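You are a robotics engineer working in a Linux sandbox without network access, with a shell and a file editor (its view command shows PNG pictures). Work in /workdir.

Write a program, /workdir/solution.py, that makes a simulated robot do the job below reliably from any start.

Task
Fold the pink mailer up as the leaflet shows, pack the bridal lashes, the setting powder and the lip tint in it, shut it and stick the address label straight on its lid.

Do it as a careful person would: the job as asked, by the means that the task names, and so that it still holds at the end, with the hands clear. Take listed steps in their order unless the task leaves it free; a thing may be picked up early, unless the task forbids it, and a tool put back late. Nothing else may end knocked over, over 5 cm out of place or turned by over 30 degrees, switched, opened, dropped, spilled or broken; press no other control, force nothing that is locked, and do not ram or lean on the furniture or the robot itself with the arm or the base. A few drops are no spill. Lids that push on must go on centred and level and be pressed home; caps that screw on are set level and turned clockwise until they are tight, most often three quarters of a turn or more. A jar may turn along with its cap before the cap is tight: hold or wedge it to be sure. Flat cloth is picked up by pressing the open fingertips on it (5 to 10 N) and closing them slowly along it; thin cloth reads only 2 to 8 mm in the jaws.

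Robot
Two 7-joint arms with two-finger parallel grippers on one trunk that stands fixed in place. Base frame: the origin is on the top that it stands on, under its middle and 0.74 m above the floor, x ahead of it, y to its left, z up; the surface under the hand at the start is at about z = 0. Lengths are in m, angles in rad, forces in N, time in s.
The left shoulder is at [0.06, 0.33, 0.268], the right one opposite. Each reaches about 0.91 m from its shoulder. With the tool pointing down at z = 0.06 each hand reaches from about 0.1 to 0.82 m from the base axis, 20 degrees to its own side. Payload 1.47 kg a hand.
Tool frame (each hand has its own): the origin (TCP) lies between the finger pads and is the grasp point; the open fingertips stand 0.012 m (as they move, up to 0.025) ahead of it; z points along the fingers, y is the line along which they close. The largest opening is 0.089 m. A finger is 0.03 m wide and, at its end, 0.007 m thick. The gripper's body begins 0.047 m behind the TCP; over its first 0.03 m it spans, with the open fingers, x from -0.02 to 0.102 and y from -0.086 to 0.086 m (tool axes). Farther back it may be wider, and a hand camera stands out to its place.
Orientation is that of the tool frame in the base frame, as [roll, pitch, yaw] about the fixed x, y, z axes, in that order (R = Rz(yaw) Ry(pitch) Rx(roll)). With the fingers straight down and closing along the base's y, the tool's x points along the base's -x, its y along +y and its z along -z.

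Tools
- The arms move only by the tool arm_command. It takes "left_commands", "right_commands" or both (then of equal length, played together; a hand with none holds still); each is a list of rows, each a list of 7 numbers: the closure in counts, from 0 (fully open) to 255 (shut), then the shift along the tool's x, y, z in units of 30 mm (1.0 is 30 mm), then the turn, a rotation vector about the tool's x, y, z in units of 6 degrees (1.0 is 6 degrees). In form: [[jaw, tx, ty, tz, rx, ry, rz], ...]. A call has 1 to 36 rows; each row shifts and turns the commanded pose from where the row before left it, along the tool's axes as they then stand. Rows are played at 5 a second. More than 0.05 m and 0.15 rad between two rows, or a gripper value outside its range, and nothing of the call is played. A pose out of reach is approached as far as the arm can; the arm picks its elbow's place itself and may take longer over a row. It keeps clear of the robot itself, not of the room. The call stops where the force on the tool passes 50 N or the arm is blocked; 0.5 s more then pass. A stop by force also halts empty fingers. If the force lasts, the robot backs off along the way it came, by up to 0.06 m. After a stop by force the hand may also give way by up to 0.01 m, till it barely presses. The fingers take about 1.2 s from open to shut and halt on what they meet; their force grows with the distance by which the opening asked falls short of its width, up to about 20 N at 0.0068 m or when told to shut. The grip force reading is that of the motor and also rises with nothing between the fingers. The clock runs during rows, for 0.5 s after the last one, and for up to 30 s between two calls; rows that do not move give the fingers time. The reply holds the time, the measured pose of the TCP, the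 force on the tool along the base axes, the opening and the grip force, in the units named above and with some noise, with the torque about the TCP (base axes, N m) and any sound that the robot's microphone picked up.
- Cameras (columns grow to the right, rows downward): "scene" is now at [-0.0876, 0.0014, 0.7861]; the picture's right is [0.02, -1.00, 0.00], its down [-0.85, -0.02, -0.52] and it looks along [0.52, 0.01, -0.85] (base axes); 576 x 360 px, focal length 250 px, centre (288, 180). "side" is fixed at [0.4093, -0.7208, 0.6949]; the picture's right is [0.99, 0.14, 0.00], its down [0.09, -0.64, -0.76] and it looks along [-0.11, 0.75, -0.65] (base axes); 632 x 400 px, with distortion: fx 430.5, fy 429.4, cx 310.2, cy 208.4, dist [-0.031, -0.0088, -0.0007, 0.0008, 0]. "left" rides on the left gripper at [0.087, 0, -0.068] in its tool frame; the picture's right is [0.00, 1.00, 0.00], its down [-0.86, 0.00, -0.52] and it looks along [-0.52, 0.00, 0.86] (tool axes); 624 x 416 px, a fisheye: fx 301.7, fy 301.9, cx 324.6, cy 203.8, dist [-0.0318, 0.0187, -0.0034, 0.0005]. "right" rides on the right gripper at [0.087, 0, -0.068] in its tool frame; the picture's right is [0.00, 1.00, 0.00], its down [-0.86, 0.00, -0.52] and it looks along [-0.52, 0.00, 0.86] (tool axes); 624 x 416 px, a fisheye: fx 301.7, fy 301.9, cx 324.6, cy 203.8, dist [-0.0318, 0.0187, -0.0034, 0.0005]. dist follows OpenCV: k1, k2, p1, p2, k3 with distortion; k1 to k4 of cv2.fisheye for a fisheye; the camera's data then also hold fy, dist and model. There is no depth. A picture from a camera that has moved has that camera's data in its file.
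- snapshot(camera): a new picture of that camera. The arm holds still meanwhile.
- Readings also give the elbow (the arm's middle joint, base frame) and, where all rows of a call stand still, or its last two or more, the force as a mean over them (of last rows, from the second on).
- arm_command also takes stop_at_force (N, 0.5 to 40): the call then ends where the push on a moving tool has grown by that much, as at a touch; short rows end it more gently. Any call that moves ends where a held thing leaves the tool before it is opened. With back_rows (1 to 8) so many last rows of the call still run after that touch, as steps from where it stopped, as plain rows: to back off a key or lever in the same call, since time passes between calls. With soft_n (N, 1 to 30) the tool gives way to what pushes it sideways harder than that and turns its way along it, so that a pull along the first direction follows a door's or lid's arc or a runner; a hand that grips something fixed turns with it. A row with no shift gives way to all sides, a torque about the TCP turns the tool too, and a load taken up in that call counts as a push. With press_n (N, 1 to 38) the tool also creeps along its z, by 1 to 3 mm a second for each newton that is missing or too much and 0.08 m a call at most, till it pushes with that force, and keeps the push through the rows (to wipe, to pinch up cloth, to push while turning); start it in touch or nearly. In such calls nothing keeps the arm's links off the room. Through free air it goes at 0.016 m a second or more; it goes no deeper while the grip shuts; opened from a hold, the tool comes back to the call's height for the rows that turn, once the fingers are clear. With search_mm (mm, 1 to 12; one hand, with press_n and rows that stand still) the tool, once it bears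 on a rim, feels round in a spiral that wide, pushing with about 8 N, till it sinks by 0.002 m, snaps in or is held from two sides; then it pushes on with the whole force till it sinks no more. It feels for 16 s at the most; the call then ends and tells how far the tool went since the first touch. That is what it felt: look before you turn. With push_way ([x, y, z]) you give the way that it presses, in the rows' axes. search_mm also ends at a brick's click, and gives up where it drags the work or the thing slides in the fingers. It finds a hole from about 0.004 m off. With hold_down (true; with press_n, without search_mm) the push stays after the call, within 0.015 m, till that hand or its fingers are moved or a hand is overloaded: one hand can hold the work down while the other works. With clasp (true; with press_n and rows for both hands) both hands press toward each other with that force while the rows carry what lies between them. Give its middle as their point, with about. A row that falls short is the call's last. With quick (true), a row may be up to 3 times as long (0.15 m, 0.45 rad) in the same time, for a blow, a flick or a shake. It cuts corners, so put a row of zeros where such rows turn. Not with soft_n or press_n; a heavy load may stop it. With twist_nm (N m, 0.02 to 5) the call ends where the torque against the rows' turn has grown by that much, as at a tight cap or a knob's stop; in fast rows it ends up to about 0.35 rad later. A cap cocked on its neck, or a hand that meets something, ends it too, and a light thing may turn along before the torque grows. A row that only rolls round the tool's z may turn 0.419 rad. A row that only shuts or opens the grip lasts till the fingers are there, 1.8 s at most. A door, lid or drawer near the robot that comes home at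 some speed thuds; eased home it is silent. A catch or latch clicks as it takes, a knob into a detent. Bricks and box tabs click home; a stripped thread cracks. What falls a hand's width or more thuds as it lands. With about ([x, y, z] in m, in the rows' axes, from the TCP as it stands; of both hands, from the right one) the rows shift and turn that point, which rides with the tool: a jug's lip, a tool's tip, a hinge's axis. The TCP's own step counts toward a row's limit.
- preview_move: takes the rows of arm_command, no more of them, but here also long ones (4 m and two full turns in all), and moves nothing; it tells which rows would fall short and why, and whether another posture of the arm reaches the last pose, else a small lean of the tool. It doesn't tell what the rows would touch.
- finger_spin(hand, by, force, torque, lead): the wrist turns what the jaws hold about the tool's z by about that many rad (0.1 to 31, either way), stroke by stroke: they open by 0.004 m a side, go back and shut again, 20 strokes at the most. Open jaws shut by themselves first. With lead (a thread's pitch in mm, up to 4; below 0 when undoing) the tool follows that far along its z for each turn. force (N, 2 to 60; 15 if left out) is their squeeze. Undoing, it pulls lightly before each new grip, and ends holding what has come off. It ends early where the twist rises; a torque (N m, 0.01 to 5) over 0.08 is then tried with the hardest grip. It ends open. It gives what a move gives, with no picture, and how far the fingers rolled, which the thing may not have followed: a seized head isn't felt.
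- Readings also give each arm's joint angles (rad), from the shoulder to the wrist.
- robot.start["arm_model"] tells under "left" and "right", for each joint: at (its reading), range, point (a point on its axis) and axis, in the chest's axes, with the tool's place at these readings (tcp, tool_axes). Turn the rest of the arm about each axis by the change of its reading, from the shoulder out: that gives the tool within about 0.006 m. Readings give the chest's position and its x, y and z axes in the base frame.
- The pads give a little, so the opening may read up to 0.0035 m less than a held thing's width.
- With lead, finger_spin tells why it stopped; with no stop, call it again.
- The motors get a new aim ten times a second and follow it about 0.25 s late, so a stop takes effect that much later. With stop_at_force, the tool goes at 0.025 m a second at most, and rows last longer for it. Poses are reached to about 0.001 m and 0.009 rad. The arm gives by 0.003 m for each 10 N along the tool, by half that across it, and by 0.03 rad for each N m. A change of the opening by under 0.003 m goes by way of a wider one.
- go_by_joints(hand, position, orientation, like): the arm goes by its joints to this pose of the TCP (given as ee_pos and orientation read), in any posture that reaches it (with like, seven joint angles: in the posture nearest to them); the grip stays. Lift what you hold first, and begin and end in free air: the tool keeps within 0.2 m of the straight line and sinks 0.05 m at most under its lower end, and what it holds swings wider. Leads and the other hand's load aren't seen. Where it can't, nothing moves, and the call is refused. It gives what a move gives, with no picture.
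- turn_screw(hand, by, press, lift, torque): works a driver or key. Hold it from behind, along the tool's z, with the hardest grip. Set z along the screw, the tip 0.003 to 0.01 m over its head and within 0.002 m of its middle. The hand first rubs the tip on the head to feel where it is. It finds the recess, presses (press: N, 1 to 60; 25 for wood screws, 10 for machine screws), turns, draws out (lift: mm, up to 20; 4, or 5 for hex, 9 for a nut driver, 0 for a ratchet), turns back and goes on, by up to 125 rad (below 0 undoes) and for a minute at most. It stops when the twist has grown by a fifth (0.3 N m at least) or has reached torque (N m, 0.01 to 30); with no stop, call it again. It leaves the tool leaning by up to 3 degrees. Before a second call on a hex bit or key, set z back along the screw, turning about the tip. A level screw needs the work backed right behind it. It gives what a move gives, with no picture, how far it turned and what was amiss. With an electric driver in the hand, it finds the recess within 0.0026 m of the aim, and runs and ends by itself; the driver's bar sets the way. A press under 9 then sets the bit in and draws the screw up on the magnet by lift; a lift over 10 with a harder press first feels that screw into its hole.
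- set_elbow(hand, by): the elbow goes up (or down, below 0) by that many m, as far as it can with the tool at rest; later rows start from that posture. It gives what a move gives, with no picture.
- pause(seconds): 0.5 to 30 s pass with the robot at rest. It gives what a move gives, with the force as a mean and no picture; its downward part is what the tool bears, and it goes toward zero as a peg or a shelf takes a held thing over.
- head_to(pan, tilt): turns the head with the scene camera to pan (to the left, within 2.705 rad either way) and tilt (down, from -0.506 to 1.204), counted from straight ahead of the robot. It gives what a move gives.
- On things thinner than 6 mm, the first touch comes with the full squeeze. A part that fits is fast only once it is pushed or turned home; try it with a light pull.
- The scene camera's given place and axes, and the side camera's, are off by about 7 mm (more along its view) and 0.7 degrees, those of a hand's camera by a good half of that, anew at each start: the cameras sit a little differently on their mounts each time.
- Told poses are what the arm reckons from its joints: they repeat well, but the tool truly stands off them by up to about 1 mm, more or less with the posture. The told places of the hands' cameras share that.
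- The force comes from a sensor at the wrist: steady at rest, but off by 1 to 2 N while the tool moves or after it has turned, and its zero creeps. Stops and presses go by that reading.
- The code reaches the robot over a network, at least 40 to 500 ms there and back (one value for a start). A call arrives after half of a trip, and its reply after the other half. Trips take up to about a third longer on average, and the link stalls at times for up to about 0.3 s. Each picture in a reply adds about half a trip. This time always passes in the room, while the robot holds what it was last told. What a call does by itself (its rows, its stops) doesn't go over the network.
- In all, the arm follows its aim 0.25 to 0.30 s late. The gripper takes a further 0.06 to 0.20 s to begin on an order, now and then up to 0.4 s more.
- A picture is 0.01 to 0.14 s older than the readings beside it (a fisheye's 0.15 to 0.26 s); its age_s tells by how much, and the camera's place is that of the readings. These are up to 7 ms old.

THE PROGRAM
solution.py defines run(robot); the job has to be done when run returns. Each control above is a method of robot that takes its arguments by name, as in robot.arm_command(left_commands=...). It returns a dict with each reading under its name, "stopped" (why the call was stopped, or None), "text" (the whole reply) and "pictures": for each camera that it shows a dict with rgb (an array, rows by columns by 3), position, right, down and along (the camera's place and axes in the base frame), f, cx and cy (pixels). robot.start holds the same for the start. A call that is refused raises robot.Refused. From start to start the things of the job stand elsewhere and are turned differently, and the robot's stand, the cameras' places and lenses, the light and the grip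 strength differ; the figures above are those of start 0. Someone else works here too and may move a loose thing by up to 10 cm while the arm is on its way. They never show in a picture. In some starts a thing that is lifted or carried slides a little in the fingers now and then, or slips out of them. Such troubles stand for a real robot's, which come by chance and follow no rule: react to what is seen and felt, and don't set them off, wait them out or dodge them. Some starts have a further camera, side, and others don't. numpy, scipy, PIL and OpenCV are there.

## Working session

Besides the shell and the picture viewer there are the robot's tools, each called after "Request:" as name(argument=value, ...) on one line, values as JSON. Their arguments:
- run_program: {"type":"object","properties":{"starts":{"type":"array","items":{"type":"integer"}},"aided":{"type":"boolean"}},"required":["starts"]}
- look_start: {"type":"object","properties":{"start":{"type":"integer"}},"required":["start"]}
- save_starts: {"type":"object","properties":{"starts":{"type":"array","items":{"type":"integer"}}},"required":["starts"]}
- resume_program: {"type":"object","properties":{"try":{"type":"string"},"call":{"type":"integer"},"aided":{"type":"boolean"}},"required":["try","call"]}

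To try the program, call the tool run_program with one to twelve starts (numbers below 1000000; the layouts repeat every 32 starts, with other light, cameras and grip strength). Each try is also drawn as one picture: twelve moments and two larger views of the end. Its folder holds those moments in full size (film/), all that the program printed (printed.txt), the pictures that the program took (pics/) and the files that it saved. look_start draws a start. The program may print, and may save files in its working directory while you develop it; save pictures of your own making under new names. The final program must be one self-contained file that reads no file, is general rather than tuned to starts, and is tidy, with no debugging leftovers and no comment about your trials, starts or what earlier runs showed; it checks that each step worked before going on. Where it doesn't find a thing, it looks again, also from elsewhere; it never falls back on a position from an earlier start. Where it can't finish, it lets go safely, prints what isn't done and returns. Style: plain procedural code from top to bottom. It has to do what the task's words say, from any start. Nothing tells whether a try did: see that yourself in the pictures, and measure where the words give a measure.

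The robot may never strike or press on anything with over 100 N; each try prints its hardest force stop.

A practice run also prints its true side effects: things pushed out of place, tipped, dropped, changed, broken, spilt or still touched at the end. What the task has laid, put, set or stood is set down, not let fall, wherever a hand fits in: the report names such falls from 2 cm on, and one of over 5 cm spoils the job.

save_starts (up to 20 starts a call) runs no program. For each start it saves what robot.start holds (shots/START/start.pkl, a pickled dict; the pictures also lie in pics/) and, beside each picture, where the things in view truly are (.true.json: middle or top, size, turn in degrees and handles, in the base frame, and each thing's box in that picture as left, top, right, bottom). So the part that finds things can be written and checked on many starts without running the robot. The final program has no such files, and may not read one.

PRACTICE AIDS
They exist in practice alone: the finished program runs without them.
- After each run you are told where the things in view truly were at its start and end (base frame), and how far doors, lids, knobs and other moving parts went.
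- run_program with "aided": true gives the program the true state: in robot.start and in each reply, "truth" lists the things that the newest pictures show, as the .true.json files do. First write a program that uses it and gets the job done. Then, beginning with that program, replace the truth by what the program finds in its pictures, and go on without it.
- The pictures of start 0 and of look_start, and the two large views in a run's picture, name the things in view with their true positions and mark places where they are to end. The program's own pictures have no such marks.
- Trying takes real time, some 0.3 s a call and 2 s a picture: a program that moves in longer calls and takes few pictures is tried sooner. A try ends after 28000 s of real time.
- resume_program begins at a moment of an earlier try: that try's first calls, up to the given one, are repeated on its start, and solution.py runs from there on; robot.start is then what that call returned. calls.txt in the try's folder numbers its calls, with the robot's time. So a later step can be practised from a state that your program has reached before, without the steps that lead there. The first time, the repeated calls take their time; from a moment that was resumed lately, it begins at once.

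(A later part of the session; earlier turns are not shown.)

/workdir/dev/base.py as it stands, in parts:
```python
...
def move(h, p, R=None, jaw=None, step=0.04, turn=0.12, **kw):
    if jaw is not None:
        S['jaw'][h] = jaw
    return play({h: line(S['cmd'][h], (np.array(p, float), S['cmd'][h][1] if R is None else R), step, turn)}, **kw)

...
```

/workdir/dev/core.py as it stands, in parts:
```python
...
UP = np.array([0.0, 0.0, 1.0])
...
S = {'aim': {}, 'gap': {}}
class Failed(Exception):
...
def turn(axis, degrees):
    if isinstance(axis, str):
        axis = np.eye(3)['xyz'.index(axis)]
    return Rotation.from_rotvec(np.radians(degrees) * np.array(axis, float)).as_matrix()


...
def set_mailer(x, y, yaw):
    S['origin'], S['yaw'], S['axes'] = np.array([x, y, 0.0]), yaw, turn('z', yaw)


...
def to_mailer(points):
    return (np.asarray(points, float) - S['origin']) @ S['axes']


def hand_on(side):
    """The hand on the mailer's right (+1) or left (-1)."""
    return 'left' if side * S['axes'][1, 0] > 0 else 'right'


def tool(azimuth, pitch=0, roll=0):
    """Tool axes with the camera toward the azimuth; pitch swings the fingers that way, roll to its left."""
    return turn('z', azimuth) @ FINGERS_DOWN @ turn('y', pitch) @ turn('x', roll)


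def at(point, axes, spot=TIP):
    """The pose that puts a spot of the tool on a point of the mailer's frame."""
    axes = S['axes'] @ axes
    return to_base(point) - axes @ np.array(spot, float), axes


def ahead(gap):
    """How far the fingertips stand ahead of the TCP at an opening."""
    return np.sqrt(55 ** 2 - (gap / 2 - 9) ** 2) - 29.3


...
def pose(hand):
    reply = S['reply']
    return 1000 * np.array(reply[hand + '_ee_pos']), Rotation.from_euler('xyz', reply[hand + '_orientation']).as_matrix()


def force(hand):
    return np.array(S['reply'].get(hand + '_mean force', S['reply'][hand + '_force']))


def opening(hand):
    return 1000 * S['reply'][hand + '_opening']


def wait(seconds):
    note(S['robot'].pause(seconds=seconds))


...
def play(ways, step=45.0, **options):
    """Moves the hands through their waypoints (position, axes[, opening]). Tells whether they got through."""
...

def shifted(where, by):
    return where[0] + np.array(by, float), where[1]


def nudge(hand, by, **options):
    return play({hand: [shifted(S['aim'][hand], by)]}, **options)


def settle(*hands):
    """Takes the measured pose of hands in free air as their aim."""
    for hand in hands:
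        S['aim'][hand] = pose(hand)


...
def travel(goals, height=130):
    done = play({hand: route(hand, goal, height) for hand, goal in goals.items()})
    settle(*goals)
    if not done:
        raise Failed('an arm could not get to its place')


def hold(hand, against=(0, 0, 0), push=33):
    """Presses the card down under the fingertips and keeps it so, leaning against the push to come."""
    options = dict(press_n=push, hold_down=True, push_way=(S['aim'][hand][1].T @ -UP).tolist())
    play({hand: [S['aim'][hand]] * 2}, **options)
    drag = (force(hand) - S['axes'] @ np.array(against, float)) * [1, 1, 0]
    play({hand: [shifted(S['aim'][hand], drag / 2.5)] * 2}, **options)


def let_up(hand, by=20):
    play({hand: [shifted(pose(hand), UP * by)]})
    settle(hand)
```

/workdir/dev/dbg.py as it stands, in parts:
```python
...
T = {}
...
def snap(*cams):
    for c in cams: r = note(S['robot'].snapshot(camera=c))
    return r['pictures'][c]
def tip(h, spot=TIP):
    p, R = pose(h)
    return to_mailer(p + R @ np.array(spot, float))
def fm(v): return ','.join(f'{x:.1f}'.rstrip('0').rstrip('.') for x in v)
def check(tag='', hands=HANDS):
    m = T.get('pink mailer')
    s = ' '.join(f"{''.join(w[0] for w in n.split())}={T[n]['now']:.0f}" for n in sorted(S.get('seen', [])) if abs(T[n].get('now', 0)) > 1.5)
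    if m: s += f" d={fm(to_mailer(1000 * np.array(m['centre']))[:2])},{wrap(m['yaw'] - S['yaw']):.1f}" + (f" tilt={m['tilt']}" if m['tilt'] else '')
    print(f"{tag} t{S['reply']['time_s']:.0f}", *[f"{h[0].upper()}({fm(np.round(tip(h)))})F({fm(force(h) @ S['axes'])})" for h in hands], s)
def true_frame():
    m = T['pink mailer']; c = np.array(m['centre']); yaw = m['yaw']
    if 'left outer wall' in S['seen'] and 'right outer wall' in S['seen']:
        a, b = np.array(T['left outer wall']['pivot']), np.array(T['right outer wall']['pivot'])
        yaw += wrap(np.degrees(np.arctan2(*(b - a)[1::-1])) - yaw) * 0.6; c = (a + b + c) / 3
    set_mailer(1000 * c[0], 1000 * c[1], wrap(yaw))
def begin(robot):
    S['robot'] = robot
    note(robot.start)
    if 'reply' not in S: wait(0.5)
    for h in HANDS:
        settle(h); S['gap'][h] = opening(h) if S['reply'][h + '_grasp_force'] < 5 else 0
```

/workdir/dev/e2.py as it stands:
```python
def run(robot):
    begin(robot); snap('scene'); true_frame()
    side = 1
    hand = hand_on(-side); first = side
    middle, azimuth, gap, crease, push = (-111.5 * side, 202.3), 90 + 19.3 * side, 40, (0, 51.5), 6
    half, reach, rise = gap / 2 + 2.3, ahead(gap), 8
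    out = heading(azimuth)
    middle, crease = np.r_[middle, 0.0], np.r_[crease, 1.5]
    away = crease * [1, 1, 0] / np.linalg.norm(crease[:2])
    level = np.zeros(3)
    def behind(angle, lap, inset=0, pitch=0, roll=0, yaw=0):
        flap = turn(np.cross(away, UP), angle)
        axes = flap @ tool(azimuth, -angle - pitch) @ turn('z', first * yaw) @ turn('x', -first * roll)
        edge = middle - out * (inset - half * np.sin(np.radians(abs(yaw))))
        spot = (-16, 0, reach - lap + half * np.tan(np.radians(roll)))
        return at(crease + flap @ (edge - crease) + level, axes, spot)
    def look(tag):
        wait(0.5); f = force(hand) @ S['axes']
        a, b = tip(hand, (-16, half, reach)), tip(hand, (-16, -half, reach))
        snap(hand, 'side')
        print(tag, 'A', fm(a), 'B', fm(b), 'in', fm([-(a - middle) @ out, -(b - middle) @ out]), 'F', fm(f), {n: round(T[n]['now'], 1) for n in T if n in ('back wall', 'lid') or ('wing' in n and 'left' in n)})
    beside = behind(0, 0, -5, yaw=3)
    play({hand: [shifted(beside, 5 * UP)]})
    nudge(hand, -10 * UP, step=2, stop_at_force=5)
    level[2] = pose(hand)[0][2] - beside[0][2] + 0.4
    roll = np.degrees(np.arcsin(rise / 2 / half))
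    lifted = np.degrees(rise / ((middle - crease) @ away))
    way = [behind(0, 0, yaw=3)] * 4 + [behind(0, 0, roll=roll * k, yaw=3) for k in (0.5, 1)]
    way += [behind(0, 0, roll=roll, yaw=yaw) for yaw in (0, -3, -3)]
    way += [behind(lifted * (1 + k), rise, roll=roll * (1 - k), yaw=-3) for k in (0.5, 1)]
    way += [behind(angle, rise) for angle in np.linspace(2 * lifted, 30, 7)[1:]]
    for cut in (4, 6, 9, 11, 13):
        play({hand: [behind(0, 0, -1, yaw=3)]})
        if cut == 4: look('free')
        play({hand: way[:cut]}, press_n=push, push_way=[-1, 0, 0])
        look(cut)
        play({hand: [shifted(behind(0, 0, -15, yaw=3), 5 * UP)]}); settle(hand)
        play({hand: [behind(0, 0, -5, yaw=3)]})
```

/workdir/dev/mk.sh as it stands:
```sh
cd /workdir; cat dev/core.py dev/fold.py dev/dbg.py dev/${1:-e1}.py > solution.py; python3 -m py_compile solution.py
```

View /workdir/tmp/a.png

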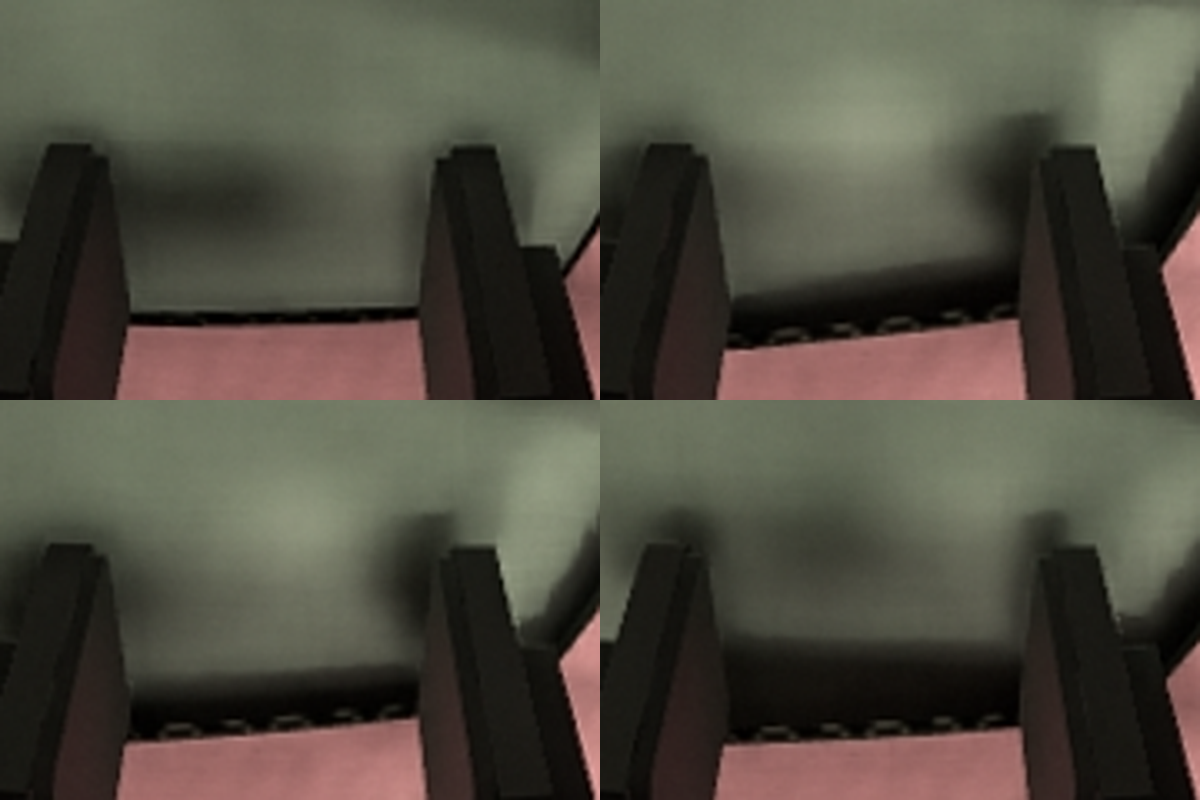

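```bash
cd /workdir && python3 - <<'EOF'
s=open('dev/e2.py').read()
s=s.replace("first = side","first = -side").replace("(-111.5 * side, 202.3), 90 + 19.3 * side, 40,","(-106.5 * side, 203.7), 90 + 19.3 * side, 26,").replace("ahead(gap), 8","ahead(gap), 10")
s=s.replace("yaw=3","yaw=4").replace("yaw=-3","yaw=-4").replace("(0, -3, -3)","(0, -4, -4)")
s=s.replace("for k in (0.5, 1)","for k in (0.33, 0.67, 1)")
s=s.replace("way += [behind(angle, rise) for angle in np.linspace(2 * lifted, 30, 7)[1:]]","way += [behind(angle, rise, yaw=-4) for angle in np.linspace(2 * lifted, 30, 11)[1:]]")
s=s.replace("(4, 6, 9, 11, 13)","(10, 13, 15, 23)")
s=s.replace("        look(cut)\n","        look(cut)\n        if cut == 23: break\n")
open('dev/e2.py','w').write(s)
EOF
sh dev/mk.sh e2
```

```text
(no output)
```

Request:
resume_program(try="runs/025_start0", call=22, aided=true)

```text
start 0: the program ran to its end; ended at 93 s after 29 calls; force stops 0; side effects: gift is still touched; gift lid is still touched; gift left dust is still touched; picture: runs/027_start0/film.png
truly, at the start (base frame, m): pink mailer middle [0.304, 0.05, 0.002], turned 94.0 degrees; bridal lashes middle [0.377, -0.289, 0.013], turned 89.0 degrees; pink mailer inside top [0.3, 0.05, 0.003], turned 94.0 degrees; setting powder middle [0.221, -0.285, 0.013], turned 89.0 degrees; lip tint middle [0.299, -0.287, 0.014], turned 89.0 degrees; address label middle [0.313, 0.386, 0.076], turned 79.0 degrees; pink mailer right front ear middle [0.381, 0.168, 0.002], turned to -0.0 degrees (shut 90.0, open 0.0); pink mailer front wall middle [0.39, 0.056, 0.002], turned to 0.0 degrees (shut 90.0, open 0.0); pink mailer right outer wall middle [0.296, 0.178, 0.002], turned to -0.0 degrees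 (shut 90.0, open 0.0); order tray middle [0.297, -0.287, 0.006], turned 89.0 degrees; pink mailer right wall top middle [0.294, 0.215, 0.002], turned to -0.0 degrees (shut 90.0, open 0.0); pink mailer left inner wall middle [0.317, -0.152, 0.002], turned to -0.0 degrees (shut 90.0, open 0.0); pink mailer right inner wall middle [0.291, 0.252, 0.002], turned to -0.0 degrees (shut 90.0, open 0.0); pink mailer left front ear middle [0.396, -0.057, 0.002], turned to -0.0 degrees (shut 90.0, open 0.0); pink mailer left wall top middle [0.315, -0.116, 0.002], turned to -0.0 degrees (shut 90.0, open 0.0); pink mailer right back ear middle [0.213, 0.157, 0.002], turned to 0.0 degrees (shut 90.0, open 0.0)
truly, at the end (base frame, m): pink mailer middle [0.354, 0.073, 0.002], turned 90.0 degrees; bridal lashes middle [0.377, -0.289, 0.013], turned 89.0 degrees; pink mailer inside top [0.35, 0.073, 0.003], turned 90.0 degrees; setting powder middle [0.221, -0.285, 0.013], turned 89.0 degrees; lip tint middle [0.299, -0.287, 0.014], turned 89.0 degrees; address label middle [0.313, 0.386, 0.076], turned 79.0 degrees; pink mailer front wall middle [0.421, 0.073, 0.032], turned to 62.2 degrees (shut 90.0, open 0.0); pink mailer left lid wing middle [0.184, -0.034, 0.002], turned to 0.3 degrees (shut 90.0, open 0.0); pink mailer back wall middle [0.267, 0.073, 0.002], turned to -0.0 degrees (shut 90.0, open 0.0); pink mailer tuck flap middle [0.102, 0.074, 0.002], turned to 0.0 degrees (shut 90.0, open 0.0); pink mailer right front ear middle [0.421, 0.186, 0.031], turned to 0.0 degrees (shut 90.0, open 0.0); pink mailer lid middle [0.183, 0.074, 0.002], turned to 0.1 degrees (shut 90.0, open 0.0); pink mailer right outer wall middle [0.354, 0.201, 0.002], turned to 0.1 degrees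 (shut 90.0, open 0.0); pink mailer left front ear middle [0.42, -0.039, 0.031], turned to -0.0 degrees (shut 90.0, open 0.0); pink mailer left outer wall middle [0.353, -0.055, 0.002], turned to 0.1 degrees (shut 90.0, open 0.0); pink mailer left back ear middle [0.269, -0.039, 0.002], turned to 0.2 degrees (shut 90.0, open 0.0)
truly, parts that move: pink mailer right front ear turns from 90 (shut) to 0 (open) degrees: -0 at the start, -0 to -0 on the way, 0 at the end; pink mailer front wall turns from 90 (shut) to 0 (open) degrees: 0 at the start, 0 to 62.3 on the way, 62.2 at the end; pink mailer right outer wall turns from 90 (shut) to 0 (open) degrees: -0 at the start, -0 to 0.1 on the way, 0.1 at the end; pink mailer right wall top turns from 90 (shut) to 0 (open) degrees: -0 at the start, -0 to -0 on the way, -0 at the end; pink mailer left inner wall turns from 90 (shut) to 0 (open) degrees: -0 at the start, -0 to -0 on the way, -0 at the end; pink mailer right inner wall turns from 90 (shut) to 0 (open) degrees: -0 at the start, -0 to -0 on the way, -0 at the end; pink mailer left front ear turns from 90 (shut) to 0 (open) degrees: -0 at the start, -0 to -0 on the way, -0 at the end; pink mailer left wall top turns from 90 (shut) to 0 (open) degrees: -0 at the start, -0 to -0 on the way, -0 at the end
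   ! right hand out of reach, approached as far as the arm can: row 9 (row 9: the arm would meet the robot's body; short by 0.001 m and 0.035 rad)
10 A -90.3,209.3,0.5 B -117.8,200.3,10.6 in 0,-0.6 F -0.3,5.1,4.9 {'left lid wing': 0.6, 'back wall': -0.0, 'lid': 0.2}
   ! right hand out of reach, approached as far as the arm can: row 9 (row 9: the arm would meet the robot's body; short by 0.001 m and 0.035 rad)
13 A -90.2,208.7,-0.2 B -117.7,199.7,9.8 in 0.7,0.1 F -1.3,3.9,4.2 {'left lid wing': 0.5, 'back wall': -0.0, 'lid': 0.1}
   ! right hand out of reach, approached as far as the arm can: row 9 (row 9: the arm would meet the robot's body; short by 0.001 m and 0.035 rad)
15 A -90.5,208.2,0 B -118,199.3,9.9 in 1,0.3 F -1.2,4.9,2.9 {'left lid wing': -0.1, 'back wall': 0.0, 'lid': 0.1}
   ! right hand out of reach, approached as far as the arm can: row 9 (row 9: the arm would meet the robot's body; short by 0.001 m and 0.035 rad)
23 A -90.4,207.9,-0 B -117.8,198.9,10 in 1.3,0.8 F -0.3,2.4,3.7 {'left lid wing': 0.3, 'back wall': -0.0, 'lid': 0.1}
```

```bash
cd /workdir && grep -n "141" dev/vis.py | head; cat > dev/e2.py <<'EOF'

def run(robot):
    begin(robot); snap('scene'); true_frame()
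    side = -1
    hand = hand_on(side)
    nudge(hand, 30 * UP); settle(hand)
    level = np.zeros(3)
    crease = np.array([0, 51.5, 1.5])
    def astride(angle, gap, inset=0):
        flap = turn('x', angle)
        return at(crease + flap @ (np.array([(108 - inset) * side, 168.3, 0]) - crease) + level, flap @ tool(90 - 90 * side), (-16, 0, ahead(gap)))
    def look(tag):
        wait(0.5); f = force(hand) @ S['axes']; o = opening(hand); g = S['reply'][hand + '_grasp_force']
        a = tip(hand, (-16, 0, ahead(o)))
        snap(hand, 'side')
        print(tag, fm(a), 'o', o, g, 'F', fm(f), {n: round(T[n]['now'], 1) for n in T if n in ('back wall', 'lid') or ('wing' in n and 'left' in n)})
    travel({hand: (*shifted(astride(0, 80), 6 * UP), 80)}, 30)
    nudge(hand, -12 * UP, step=2, stop_at_force=5)
    level[2] = pose(hand)[0][2] - astride(0, 80)[0][2]
    look('down')
    play({hand: [(*astride(0, 74), 0)]})
    look('shut')
    gap = opening(hand)
    for angles in ((0, 2, 5, 10), (15, 20, 30), (40, 50, 60)):
        play({hand: [astride(a, gap, 3) for a in angles]})
        look(angles[-1])
    wait(3)
    play({hand: [astride(a, gap, 3) for a in (50, 40, 35)] + [(*astride(35, gap, 0), 85)]})
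    look('rel')
EOF
sh dev/mk.sh e2
```

```text
(no output)
```

Request:
resume_program(try="runs/025_start0", call=22, aided=true)

```text
start 0: the program ran to its end; ended at 98 s after 29 calls; force stops 0; side effects: gift is still touched; picture: runs/028_start0/film.png
truly, at the start (base frame, m): pink mailer middle [0.304, 0.05, 0.002], turned 94.0 degrees; bridal lashes middle [0.377, -0.289, 0.013], turned 89.0 degrees; pink mailer inside top [0.3, 0.05, 0.003], turned 94.0 degrees; setting powder middle [0.221, -0.285, 0.013], turned 89.0 degrees; lip tint middle [0.299, -0.287, 0.014], turned 89.0 degrees; address label middle [0.313, 0.386, 0.076], turned 79.0 degrees; pink mailer right front ear middle [0.381, 0.168, 0.002], turned to -0.0 degrees (shut 90.0, open 0.0); pink mailer front wall middle [0.39, 0.056, 0.002], turned to 0.0 degrees (shut 90.0, open 0.0); pink mailer right outer wall middle [0.296, 0.178, 0.002], turned to -0.0 degrees (shut 90.0, open 0.0); order tray middle [0.297, -0.287, 0.006], turned 89.0 degrees; pink mailer right wall top middle [0.294, 0.215, 0.002], turned to -0.0 degrees (shut 90.0, open 0.0); pink mailer left inner wall middle [0.317, -0.152, 0.002], turned to -0.0 degrees (shut 90.0, open 0.0); pink mailer right inner wall middle [0.291, 0.252, 0.002], turned to -0.0 degrees (shut 90.0, open 0.0); pink mailer left front ear middle [0.396, -0.057, 0.002], turned to -0.0 degrees (shut 90.0, open 0.0); pink mailer left wall top middle [0.315, -0.116, 0.002], turned to -0.0 degrees (shut 90.0, open 0.0); pink mailer right back ear middle [0.213, 0.157, 0.002], turned to 0.0 degrees (shut 90.0, open 0.0)
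truly, at the end (base frame, m): pink mailer middle [0.352, 0.074, 0.002], turned 89.0 degrees; bridal lashes middle [0.377, -0.289, 0.013], turned 89.0 degrees; pink mailer inside top [0.348, 0.074, 0.003], turned 89.0 degrees; setting powder middle [0.221, -0.285, 0.013], turned 89.0 degrees; lip tint middle [0.299, -0.287, 0.014], turned 89.0 degrees; address label middle [0.313, 0.386, 0.076], turned 79.0 degrees; pink mailer left lid wing middle [0.19, -0.029, 0.049], turned to 0.7 degrees (shut 90.0, open 0.0); pink mailer front wall middle [0.42, 0.073, 0.032], turned to 62.2 degrees (shut 90.0, open 0.0); pink mailer left back ear middle [0.268, -0.037, 0.015], turned to 0.2 degrees (shut 90.0, open 0.0); pink mailer back wall middle [0.269, 0.076, 0.015], turned to 23.3 degrees (shut 90.0, open 0.0); pink mailer right front ear middle [0.422, 0.185, 0.031], turned to 0.0 degrees (shut 90.0, open 0.0); pink mailer right outer wall middle [0.355, 0.202, 0.002], turned to 0.1 degrees (shut 90.0, open 0.0); pink mailer left front ear middle [0.417, -0.04, 0.031], turned to -0.0 degrees (shut 90.0, open 0.0); pink mailer lid middle [0.192, 0.078, 0.049], turned to 0.3 degrees (shut 90.0, open 0.0); pink mailer right back ear middle [0.273, 0.189, 0.015], turned to 0.1 degrees (shut 90.0, open 0.0); pink mailer left outer wall middle [0.349, -0.054, 0.002], turned to 0.1 degrees (shut 90.0, open 0.0)
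truly, parts that move: pink mailer right front ear turns from 90 (shut) to 0 (open) degrees: -0 at the start, -0 to -0 on the way, 0 at the end; pink mailer front wall turns from 90 (shut) to 0 (open) degrees: 0 at the start, 0 to 62.3 on the way, 62.2 at the end; pink mailer right outer wall turns from 90 (shut) to 0 (open) degrees: -0 at the start, -0 to 0.1 on the way, 0.1 at the end; pink mailer right wall top turns from 90 (shut) to 0 (open) degrees: -0 at the start, -0 to -0 on the way, -0 at the end; pink mailer left inner wall turns from 90 (shut) to 0 (open) degrees: -0 at the start, -0 to -0 on the way, -0 at the end; pink mailer right inner wall turns from 90 (shut) to 0 (open) degrees: -0 at the start, -0 to -0 on the way, -0 at the end; pink mailer left front ear turns from 90 (shut) to 0 (open) degrees: -0 at the start, -0 to -0 on the way, -0 at the end; pink mailer left wall top turns from 90 (shut) to 0 (open) degrees: -0 at the start, -0 to -0 on the way, -0 at the end
down -107.4,168.3,0.6 o 79.5 0.1 F -0.5,0.2,0.8 {'left lid wing': 0.1, 'back wall': -0.0, 'lid': -0.0}
shut -107.9,167.9,0.5 o 70.3 19.8 F 1.2,-2.5,1.8 {'left lid wing': -0.0, 'back wall': 0.1, 'lid': -0.1}
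10 -107.9,166.7,18.6 o 70.0 19.1 F -2.6,-3.4,-2 {'left lid wing': 1.4, 'back wall': 7.5, 'lid': 2.5}
30 -107.2,153.9,57.3 o 69.6 18.0 F -4,-2.6,-2 {'left lid wing': 10.5, 'back wall': 24.0, 'lid': 6.1}
60 -107.1,112.6,101 o 69.3 17.3 F -5.3,-0.4,-1.5 {'left lid wing': 13.3, 'back wall': 53.4, 'lid': 6.5}
rel -108.5,145.1,71.5 o 85.1 0.1 F 0.2,-0.8,1.3 {'left lid wing': 0.7, 'back wall': 23.3, 'lid': 0.3}
```

```bash
cd /workdir
cat > dev/fold.py <<'EOF'

# ---------------------------------------------------------------- folding

def outward(side, pitch=0, lean=0):
    """Tool axes with the camera toward a side; the hand leans toward the mailer's front."""
    return tool(90 - 90 * side, pitch, lean * side)


def touch_table(hand, where):
    """Feels for the table under a pose and tells how much higher it lies."""
    nudge(hand, -11 * UP, step=2, stop_at_force=5)
    return pose(hand)[0][2] - where[0][2]


def raise_front(side=1):
    holder, worker = hand_on(side), hand_on(-side)
    travel({holder: (*at((55 * side, 20, 6), tool(-90)), 0)})
    hold(holder, (0, 3, 0))
    gap, rise = 44, 8
    half, crease, level = gap / 2 + 2.3, np.array([-45 * side, -51.5, 1.5]), np.zeros(3)

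    def behind(angle, lap, inset=0, pitch=0, roll=0, yaw=0):
        axes = tool(-90, -pitch) @ turn('z', side * yaw) @ turn('x', -side * roll)
        edge = (0, -68.8 + inset - half * np.sin(np.radians(abs(yaw))), -1.5)
        spot = (-16, 0, ahead(gap) - lap + half * np.tan(np.radians(roll)))
        return at(crease + turn('x', -angle) @ edge + level, axes, spot)

    beside = behind(0, 0, -5, yaw=3)
    travel({worker: (*shifted(beside, 5 * UP), gap)})
    level[2] = touch_table(worker, beside) + 0.4
    play({worker: [behind(0, 0, -1, yaw=3)]})
    roll, lifted = np.degrees(np.arcsin(rise / 2 / half)), np.degrees(rise / 68.8)
    way = [behind(0, 0, yaw=3)] * 4 + [behind(0, 0, roll=roll * k, yaw=3) for k in (0.5, 1)]
    way += [behind(0, 0, roll=roll, yaw=yaw) for yaw in (0, -3, -3)]
    way += [behind(lifted * (1 + k), rise, roll=roll * (1 - k), yaw=-3) for k in (0.5, 1)]
    way += [behind(angle, rise) for angle in np.linspace(2 * lifted, 35, 7)[1:]]
    play({worker: way}, press_n=7, push_way=[-1, 0, 0])
    way = [behind(a, 8 + (a - 35) / 6, pitch=(a - 35) / 2.5) for a in (45, 60, 75, 90)]
    way += [behind(a, 0, 17, 25) for a in (105, 120, 130, 138)]
    play({worker: way})
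    wait(7)
    play({worker: way[-2::-1]})
    let_up(holder)
    settle(worker)


def raise_back(side=1):
    holder, worker = hand_on(-side), hand_on(side)
    travel({holder: (*at((-10 * side, -18, 6), tool(-90, -20), (16, 0, 25)), 0)})
    hold(holder, (0, -3, 0))
    crease, level = np.array([0, 51.5, 1.5]), np.zeros(3)

    def astride(angle, gap):
        flap = turn('x', angle)
        return at(crease + flap @ (107.5 * side, 116.8, -1.5) + level, flap @ outward(side), (-16, 0, ahead(gap)))

    def behind(x, radius, angle, lean):
        return at(crease + turn('x', angle) @ (x * side, radius, -1.5), outward(side, 0, -lean), (0, 4 * side, 25))

    travel({worker: (*shifted(astride(0, 80), 6 * UP), 80)})
    level[2] = touch_table(worker, astride(0, 80))
    play({worker: [(*astride(0, 74), 0)]})
    way = [astride(a, opening(worker)) for a in (0, 2, 5, 10, 20, 30, 40, 50, 62)]
    play({worker: way})
    wait(2)
    play({worker: way[-2:-5:-1] + [(*way[-4], 80), (*way[-4], 80)]})
    check('lid lifted')
    start = behind(102, 160, 14, 0)
    play({worker: [shifted(way[-4], -30 * way[-4][1][:, 2]), (*shifted(start, 65 * UP), 0), start]})
    way = [behind(*p) for p in ((102, 138, 22, 0), (102, 128, 36, 5), (100, 124, 50, 12), (95, 120, 65, 25), (70, 100, 80, 36),
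                                (40, 70, 88, 42), (15, 52, 95, 42), (15, 48, 110, 42), (15, 46, 125, 42), (15, 44, 140, 42))]
    play({worker: way})
    snap('side'); check('back max')
    wait(6)
    play({worker: [behind(*p) for p in ((15, 46, 120, 42), (15, 48, 90, 42), (15, 55, 55, 42), (30, 85, 20, 35), (80, 130, 13, 14),
                                        (125, 138, 13, 0))]})
    let_up(holder)
    settle(worker)


def carry(hand, x, y, yaw):
    """Slides the mailer, which the hand grips, to a new place."""
    position, axes = S['aim'][hand]
    spot, attitude = to_mailer(position), S['axes'].T @ axes
    start = np.r_[S['origin'][:2], S['yaw']]
    way = []
    for share in np.linspace(0, 1, 9)[1:]:
        set_mailer(*(start + share * (np.array([x, y, yaw]) - start)))
        way.append(at(spot, attitude, (0, 0, 0)))
    return play({hand: way})


def front_grip(side, lean, tilt=0):
    """The pose of a hand on the front wall, with the mailer tilted up about the crease on that hand's side."""
    axes, crease = outward(side, 0, lean), np.array([93.3 * side, -51.5, 1.5])
    tip = turn('y', tilt * side)
    return at(crease + tip @ ([-38 * side, 0, 0] - 38 * axes[:, 2]), tip @ axes)


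def grip_front(side, lean=10):
    hand, grip = hand_on(side), front_grip(side, lean)
    travel({hand: (*shifted(grip, -45 * grip[1][:, 2]), 40)})
    play({hand: [grip, (*grip, 0)]})


def let_go(hand, gap=40, back=45):
    grip = S['aim'][hand]
    play({hand: [(*grip, gap), shifted(grip, -back * grip[1][:, 2])]})
    settle(hand)


def park(side, height=200):
    travel({hand_on(side): at((260 * side, -20, height), outward(side))}, height)


def fold_ears(side):
    worker = hand_on(side)
    probe = (-16, 0, 25)

    def behind(wall, angle, reach=34, clear=0):
        b = np.radians(angle)
        lean = np.interp(angle, (0, 90, 175), (0, 5, 20)) * (wall > 0)
        off = 1.5 + (5 if wall > 0 else 9) * abs(np.cos(b)) + clear
        point = (side * (90 + reach * np.cos(b) + off * np.sin(b)),
                 wall * (51.5 - reach * np.sin(b) + off * np.cos(b) + 21 * np.tan(np.radians(lean))), 22)
        roll = np.interp(angle, (30, 150), (0, 25 if wall > 0 else -10))
        return at(point, outward(side, np.interp(angle, (60, 150), (-25, -12)), roll), probe)

    for wall in (1, -1):
        start = behind(wall, 0, 58, 16)
        if wall > 0:
            travel({worker: (*shifted(start, S['axes'] @ [20 * side, -60, 0]), 0)}, 100)
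        way = [start, behind(wall, 0, 34, 16)] + [behind(wall, a) for a in (0, 30, 60, 90, 120, 145, 160, 170)]
        play({worker: way})
        snap(worker); check('ear')
        wait(3)
        play({worker: [behind(wall, a) for a in (150, 120, 90, 60)] + [behind(wall, 30, 70)]})
        snap(worker); check('rel')


def roll_side(side):
    holder, worker = hand_on(-side), hand_on(side)

    def under(tilt, angle, clear=0):
        t, a = np.radians((tilt, angle))
        edge = (side * (186.6 * np.cos(t) - 93.3 + 143 * np.cos(a) + clear), -5, 186.6 * np.sin(t) + 143 * np.sin(a))
        return at(edge, tool(-90, 0, -20 * side), (0, 13 * side, -10))

    def over(x, z, gap, lean):
        return (*at((side * x, -5, z), tool(-90, 0, -lean * side), (0, gap / 2 * side, ahead(gap))), gap)

    travel({worker: (*shifted(under(18, 14, 25), 60 * UP), 0)}, 100)
    play({holder: [front_grip(-side, 10), front_grip(-side, 10, 18)]})
    play({worker: [under(18, 14, 25), under(18, 14, 5)]})
    snap('side', 'scene'); check('under')
    steps = ((18, 20), (18, 27), (12, 36), (6, 45), (0, 55), (0, 65), (0, 76), (0, 88))
    leans = (10, 10, 10, 10, 10, 5, 0, 0)
    play({worker: [under(*s) for s in steps], holder: [front_grip(-side, lean, s[0]) for s, lean in zip(steps, leans)]})
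    snap(worker); check('up')
    play({worker: [over(90, 108, 15, 20), over(78, 104, 30, 20), over(66, 96, 40, 20), over(59, 84, 40, 20), over(58, 70, 40, 20)]})
    snap(worker); check('over')
    play({worker: [over(57, 55, 40, 15), over(56, 42, 40, 8), over(62, 33, 33, 0)]})
    snap(worker); check('down')
    play({worker: [over(70, 30, 25, 0), over(78, 28, 17, 0), over(85, 28, 10, 0), over(90, 28, 0, 0), over(90, 28, 0, 0)]})
    wait(1)
    snap(worker); check('pinched'); print(opening(worker))
    let_go(worker, 30, 60)
    snap(worker); check('rel')
EOF
cat > dev/e1.py <<'EOF'

def run(robot):
    begin(robot); true_frame()
    raise_front(); check('front')
    park(-1)
    grip_front(1); carry(hand_on(1), 355, 60, 90); let_go(hand_on(1)); snap('scene'); check('moved'); true_frame()
    raise_back(-1); snap('side', 'scene'); check('back'); true_frame()
    park(-1)
    grip_front(1); play({hand_on(1): [front_grip(1, 0)]})
    fold_ears(-1)
    roll_side(-1)
    let_go(hand_on(1)); snap('side', 'scene'); check('end')
EOF
sh dev/mk.sh e1
```

```text
(no output)
```

Request:
run_program(starts=[0], aided=true)

```text
start 0: the program ran to its end; ended at 142 s after 68 calls; force stops 1, the hardest at 50 N; side effects: none; picture: runs/029_start0/film.png
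truly, at the start (base frame, m): pink mailer middle [0.304, 0.05, 0.002], turned 94.0 degrees; bridal lashes middle [0.377, -0.289, 0.013], turned 89.0 degrees; pink mailer inside top [0.3, 0.05, 0.003], turned 94.0 degrees; setting powder middle [0.221, -0.285, 0.013], turned 89.0 degrees; lip tint middle [0.299, -0.287, 0.014], turned 89.0 degrees; address label middle [0.313, 0.386, 0.076], turned 79.0 degrees; pink mailer right front ear middle [0.381, 0.168, 0.002], turned to -0.0 degrees (shut 90.0, open 0.0); pink mailer front wall middle [0.39, 0.056, 0.002], turned to 0.0 degrees (shut 90.0, open 0.0); pink mailer right outer wall middle [0.296, 0.178, 0.002], turned to -0.0 degrees (shut 90.0, open 0.0); order tray middle [0.297, -0.287, 0.006], turned 89.0 degrees; pink mailer right wall top middle [0.294, 0.215, 0.002], turned to -0.0 degrees (shut 90.0, open 0.0); pink mailer left inner wall middle [0.317, -0.152, 0.002], turned to -0.0 degrees (shut 90.0, open 0.0); pink mailer right inner wall middle [0.291, 0.252, 0.002], turned to -0.0 degrees (shut 90.0, open 0.0); pink mailer left front ear middle [0.396, -0.057, 0.002], turned to -0.0 degrees (shut 90.0, open 0.0); pink mailer left wall top middle [0.315, -0.116, 0.002], turned to -0.0 degrees (shut 90.0, open 0.0); pink mailer right back ear middle [0.213, 0.157, 0.002], turned to 0.0 degrees (shut 90.0, open 0.0)
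truly, at the end (base frame, m): pink mailer middle [0.47, 0.172, 0.02], turned 80.0 degrees; bridal lashes middle [0.377, -0.289, 0.013], turned 89.0 degrees; pink mailer inside top [0.466, 0.173, 0.02], turned 80.0 degrees; setting powder middle [0.221, -0.285, 0.013], turned 89.0 degrees; lip tint middle [0.299, -0.287, 0.014], turned 89.0 degrees; address label middle [0.313, 0.386, 0.079], turned 79.0 degrees; pink mailer front wall middle [0.517, 0.164, 0.072], turned to 70.8 degrees (shut 90.0, open 0.0); pink mailer left front ear middle [0.497, 0.053, 0.071], turned to -0.8 degrees (shut 90.0, open 0.0); pink mailer left wall top middle [0.441, 0.009, 0.021], turned to 6.7 degrees (shut 90.0, open 0.0); pink mailer left outer wall middle [0.448, 0.046, 0.02], turned to 0.4 degrees (shut 90.0, open 0.0); pink mailer left inner wall middle [0.433, -0.027, 0.024], turned to -1.1 degrees (shut 90.0, open 0.0); pink mailer right front ear middle [0.538, 0.275, 0.071], turned to -1.4 degrees (shut 90.0, open 0.0); pink mailer left back ear middle [0.37, 0.076, 0.002], turned to 1.3 degrees (shut 90.0, open 0.0); pink mailer right outer wall middle [0.493, 0.298, 0.02], turned to 0.4 degrees (shut 90.0, open 0.0); pink mailer back wall middle [0.389, 0.187, 0.002], turned to 20.2 degrees (shut 90.0, open 0.0); pink mailer right wall top middle [0.5, 0.335, 0.02], turned to 1.0 degrees (shut 90.0, open 0.0)
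truly, parts that move: pink mailer right front ear turns from 90 (shut) to 0 (open) degrees: -0 at the start, -2.4 to -0 on the way, -1.4 at the end; pink mailer front wall turns from 90 (shut) to 0 (open) degrees: 0 at the start, 0 to 135.5 on the way, 70.8 at the end; pink mailer right outer wall turns from 90 (shut) to 0 (open) degrees: -0 at the start, -0.7 to 2.7 on the way, 0.4 at the end; pink mailer right wall top turns from 90 (shut) to 0 (open) degrees: -0 at the start, -0.1 to 8 on the way, 1 at the end; pink mailer left inner wall turns from 90 (shut) to 0 (open) degrees: -0 at the start, -1.1 to 5.6 on the way, -1.1 at the end; pink mailer right inner wall turns from 90 (shut) to 0 (open) degrees: -0 at the start, -0.1 to -0 on the way, -0.1 at the end; pink mailer left front ear turns from 90 (shut) to 0 (open) degrees: -0 at the start, -2.1 to -0 on the way, -0.8 at the end; pink mailer left wall top turns from 90 (shut) to 0 (open) degrees: -0 at the start, -0.1 to 6.7 on the way, 6.7 at the end
front t35 L(61,26,19)F(2.7,1.7,-2.9) R(-44,-117,39)F(-0.2,-0.8,-0.2) fw=80 d=-1.1,-0.9,-1.0
moved t50 L(56,-66,84)F(1.8,0.9,-1.5) R(-269,13,199)F(0.7,0.5,-0.5) fw=80 d=-1,-0,0.0
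lid lifted t72 L(10,-3,7)F(6.1,8.1,32.5) R(-124,157,53)F(0.3,-0.2,1.3) bw=25 fw=80 d=0,0,-1.0
   ! stopped in row 3 (left hand): the force on the tool passed its limit at 50 N (the readings are from after the stop); the commanded pose is now the measured one
back max t76 L(10,-10,7)F(2.3,0.9,-1) R(-104,197,48)F(0.2,0.1,1) bw=23 fw=79 d=5,-14,1.0
back t87 L(13,-12,39)F(2.6,0.9,-2.2) R(-126,191,30)F(0.1,-0.1,0.4) bw=20 fw=90 l=14 d=56,-104,-10.0 tilt=20
ear t103 L(55,-51,40)F(1.7,1.6,-2.3) R(-73,46,17)F(0.5,0.7,1.1) bw=21 fw=70 d=30.9,-2.7,0.0 tilt=20
rel t109 L(55,-50,39)F(-0.2,1.6,-3.4) R(-167,22,16)F(2.7,2.8,4) bw=21 fw=73 liw=3 low=-4 d=30.8,-1.7,0.0 tilt=17
ear t112 L(71,-47,36)F(22.7,9.2,-1.8) R(-94,-44,12)F(-26.4,-6.9,-0.3) bw=21 fw=72 low=3 lwt=2 d=78.7,2.7,-6.0 tilt=16
rel t118 L(56,-50,39)F(2.8,3.7,-2.2) R(-170,-24,14)F(-1,-0.7,0.4) bw=22 fw=71 liw=6 low=3 lwt=6 d=63.3,-2,-6.0 tilt=19
under t126 L(69,-58,49)F(1.4,0.9,-1) R(-228,-5,55)F(-1,-0.1,0.1) bw=19 fw=81 lwt=7 rfe=-2 row=3 rwt=8 d=71.1,-5.7,0.0 tilt=17
up t129 L(55,-51,40)F(1.7,1.6,-2) R(-98,-6,106)F(-1.1,-0.1,0.5) bw=20 fw=71 lwt=7 d=58.2,-1.9,0.0 tilt=19
over t131 L(55,-50,40)F(1.6,1.7,-2) R(-76,-6,62)F(-0.8,-0,0.2) bw=20 fw=71 lwt=7 d=58.2,-1.9,0.0 tilt=19
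down t133 L(55,-50,40)F(1.5,1.9,-2) R(-78,-6,33)F(-0.7,-0.6,0.8) bw=20 fw=71 lwt=7 d=58.2,-1.9,0.0 tilt=19
pinched t137 L(55,-50,40)F(1.9,1.7,-2.1) R(-90,-6,28)F(-0.9,-1.2,1) bw=20 fw=71 lwt=7 d=58.2,-1.9,0.0 tilt=19
0.0
rel t140 L(55,-50,40)F(1.6,1.8,-2.4) R(-90,-5,87)F(-1.2,-0.8,1) bw=20 fw=71 lwt=7 d=58.2,-1.9,0.0 tilt=19
end t142 L(56,-51,85)F(1.8,1.6,-2.3) R(-90,-5,88)F(-0.9,-0.8,0.6) bw=20 fw=71 lwt=7 d=58,-0.9,0.0 tilt=20
```

```bash
cd /workdir && python3 - <<'EOF'
import re
s=open('dev/core.py').read()
s=s.replace('''def shifted(where, by):''','''def move(ways, **options):
    if not play(ways, **options):
        raise Failed('a hand was stopped on its way')


def shifted(where, by):''')
open('dev/core.py','w').write(s)
s=open('dev/fold.py').read()
s=s.replace("play({","move({")
a=s.index("    start = behind(102, 160, 14, 0)"); b=s.index("    move({worker: way})\n    snap('side'); check('back max')")
s=s[:a]+'''    push_back(side)


def push_back(side):
    holder, worker = hand_on(-side), hand_on(side)
    crease = np.array([0, 51.5, 1.5])

    def behind(x, radius, angle, lean, lap=0):
        spot = (0, (13 if lap else 4) * side, 25 - lap)
        return at(crease + turn('x', angle) @ (x * side, radius, -1.5), outward(side, 0, -lean), spot)

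    start = behind(102, 170, 21, 8, 25)
    move({worker: [shifted(S['aim'][worker], -30 * S['aim'][worker][1][:, 2]), (*shifted(start, 65 * UP), 0), start]})
    way = [behind(102, 159, a, lean, 25) for a, lean in ((26, 8), (34, 8), (44, 10), (55, 16), (66, 25))]
    way += [behind(*p) for p in ((70, 110, 74, 36), (40, 70, 85, 42), (15, 52, 95, 42), (15, 48, 110, 42), (15, 46, 125, 42), (15, 44, 140, 42))]
'''+s[b:]
s=s.replace('''    def behind(x, radius, angle, lean):
        return at(crease + turn('x', angle) @ (x * side, radius, -1.5), outward(side, 0, -lean), (0, 4 * side, 25))

''','')
open('dev/fold.py','w').write(s)
EOF
cat > dev/e2.py <<'EOF'

def run(robot):
    begin(robot); snap('scene'); true_frame()
    push_back(-1); snap('side', 'scene'); check('back'); true_frame()
    park(-1)
    grip_front(1); play({hand_on(1): [front_grip(1, 0)]})
    fold_ears(-1)
    roll_side(-1)
    let_go(hand_on(1)); snap('side', 'scene'); check('end')
EOF
sh dev/mk.sh e2; awk '$2>66 && $2<77' runs/029_start0/calls.txt
```

```text
24 66.6 s arm_command
25 69.3 s pause
26 72.1 s arm_command
27 74.3 s arm_command
28 75.5 s arm_command
29 75.7 s snapshot
```

Request:
resume_program(try="runs/029_start0", call=26, aided=true)

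```text
start 0: the program crashed; ended at 77 s after 3 calls; force stops 1, the hardest at 50 N; side effects: gift is still touched; gift left dust is still touched; picture: runs/030_start0/film.png
truly, at the start (base frame, m): pink mailer middle [0.304, 0.05, 0.002], turned 94.0 degrees; bridal lashes middle [0.377, -0.289, 0.013], turned 89.0 degrees; pink mailer inside top [0.3, 0.05, 0.003], turned 94.0 degrees; setting powder middle [0.221, -0.285, 0.013], turned 89.0 degrees; lip tint middle [0.299, -0.287, 0.014], turned 89.0 degrees; address label middle [0.313, 0.386, 0.076], turned 79.0 degrees; pink mailer right front ear middle [0.381, 0.168, 0.002], turned to -0.0 degrees (shut 90.0, open 0.0); pink mailer front wall middle [0.39, 0.056, 0.002], turned to 0.0 degrees (shut 90.0, open 0.0); pink mailer right outer wall middle [0.296, 0.178, 0.002], turned to -0.0 degrees (shut 90.0, open 0.0); order tray middle [0.297, -0.287, 0.006], turned 89.0 degrees; pink mailer right wall top middle [0.294, 0.215, 0.002], turned to -0.0 degrees (shut 90.0, open 0.0); pink mailer left inner wall middle [0.317, -0.152, 0.002], turned to -0.0 degrees (shut 90.0, open 0.0); pink mailer right inner wall middle [0.291, 0.252, 0.002], turned to -0.0 degrees (shut 90.0, open 0.0); pink mailer left front ear middle [0.396, -0.057, 0.002], turned to -0.0 degrees (shut 90.0, open 0.0); pink mailer left wall top middle [0.315, -0.116, 0.002], turned to -0.0 degrees (shut 90.0, open 0.0); pink mailer right back ear middle [0.213, 0.157, 0.002], turned to 0.0 degrees (shut 90.0, open 0.0)
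truly, at the end (base frame, m): pink mailer middle [0.36, 0.061, 0.004], turned 88.0 degrees; bridal lashes middle [0.377, -0.289, 0.013], turned 89.0 degrees; pink mailer inside top [0.356, 0.061, 0.005], turned 88.0 degrees; setting powder middle [0.221, -0.285, 0.013], turned 89.0 degrees; lip tint middle [0.299, -0.287, 0.014], turned 89.0 degrees; address label middle [0.313, 0.386, 0.076], turned 79.0 degrees; pink mailer left lid wing middle [0.257, -0.043, 0.114], turned to 3.2 degrees (shut 90.0, open 0.0); pink mailer front wall middle [0.419, 0.059, 0.035], turned to 78.9 degrees (shut 90.0, open 0.0); pink mailer back wall middle [0.293, 0.063, 0.037], turned to 61.0 degrees (shut 90.0, open 0.0); pink mailer lid middle [0.259, 0.064, 0.114], turned to 4.5 degrees (shut 90.0, open 0.0); pink mailer tuck flap middle [0.228, 0.065, 0.189], turned to -0.4 degrees (shut 90.0, open 0.0); pink mailer right front ear middle [0.423, 0.172, 0.034], turned to -1.3 degrees (shut 90.0, open 0.0); pink mailer left back ear middle [0.29, -0.049, 0.035], turned to 0.1 degrees (shut 90.0, open 0.0); pink mailer right outer wall middle [0.364, 0.189, 0.004], turned to 0.3 degrees (shut 90.0, open 0.0); pink mailer right back ear middle [0.297, 0.176, 0.035], turned to 0.1 degrees (shut 90.0, open 0.0); pink mailer left front ear middle [0.416, -0.053, 0.034], turned to -1.3 degrees (shut 90.0, open 0.0)
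truly, parts that move: pink mailer right front ear turns from 90 (shut) to 0 (open) degrees: -0 at the start, -2.1 to -0 on the way, -1.3 at the end; pink mailer front wall turns from 90 (shut) to 0 (open) degrees: 0 at the start, 0 to 135.5 on the way, 78.9 at the end; pink mailer right outer wall turns from 90 (shut) to 0 (open) degrees: -0 at the start, -0 to 0.3 on the way, 0.3 at the end; pink mailer right wall top turns from 90 (shut) to 0 (open) degrees: -0 at the start, -0 to -0 on the way, -0 at the end; pink mailer left inner wall turns from 90 (shut) to 0 (open) degrees: -0 at the start, -0 to -0 on the way, -0 at the end; pink mailer right inner wall turns from 90 (shut) to 0 (open) degrees: -0 at the start, -0 to -0 on the way, -0 at the end; pink mailer left front ear turns from 90 (shut) to 0 (open) degrees: -0 at the start, -2.1 to -0 on the way, -1.3 at the end; pink mailer left wall top turns from 90 (shut) to 0 (open) degrees: -0 at the start, -0 to -0 on the way, -0 at the end
   ! stopped in row 8 (left hand): the force on the tool passed its limit at 50 N (the readings are from after the stop); the commanded pose is now the measured one
Traceback (most recent call last):
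  File "solution.py", line 409, in run
    push_back(-1); snap('side', 'scene'); check('back'); true_frame()
    ~~~~~~~~~^^^^
  File "solution.py", line 273, in push_back
    move({worker: way})
    ~~~~^^^^^^^^^^^^^^^
  File "solution.py", line 133, in move
    raise Failed('a hand was stopped on its way')
<run_path>.Failed: a hand was stopped on its way
```

```bash
cd /workdir && ls runs/030_start0/film; python3 -c "
from PIL import Image
im=Image.open('runs/030_start0/film.png'); print(im.size)
import glob
f=sorted(glob.glob('runs/030_start0/film/*'))[-1]; print(Image.open(f).size); Image.open(f).save('tmp/a.png')"
```

```text
00_0s.png
01_6s.png
02_15s.png
03_22s.png
04_32s.png
05_40s.png
06_54s.png
07_61s.png
08_67s.png
09_72s.png
10_72s.png
11_77s.png
(1280, 1000)
(640, 400)
```

View /workdir/tmp/a.png

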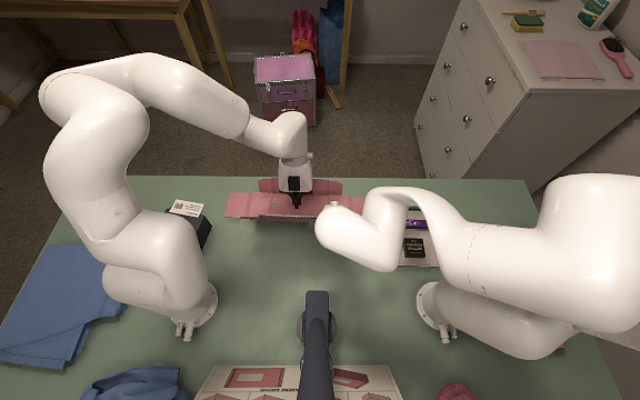

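```bash
cd /workdir && cat >> dev/dbg.py <<'EOF'
def stepwise(ways, cam='side', **options):
    for k in range(max(len(w) for w in ways.values())):
        ok = play({h: [w[k]] for h, w in ways.items()}, **options)
        if cam: snap(cam)
        check(f' {k}')
        if not ok: raise Failed('stop')
def run(robot):
    try: trial(robot)
    except Failed as e:
        import traceback; print('FAILED', e, [f'{f.name}:{f.lineno}' for f in traceback.extract_tb(e.__traceback__)][1:]); snap('scene'); check('at fail')
EOF
sed -i 's/def run(robot)/def trial(robot)/' dev/e1.py dev/e2.py
python3 - <<'EOF'
s=open('dev/fold.py').read()
s=s.replace("    move({worker: way})\n    snap('side'); check('back max')","    stepwise({worker: way})\n    snap('side'); check('back max')")
open('dev/fold.py','w').write(s)
EOF
sh dev/mk.sh e2
```

```text
(no output)
```

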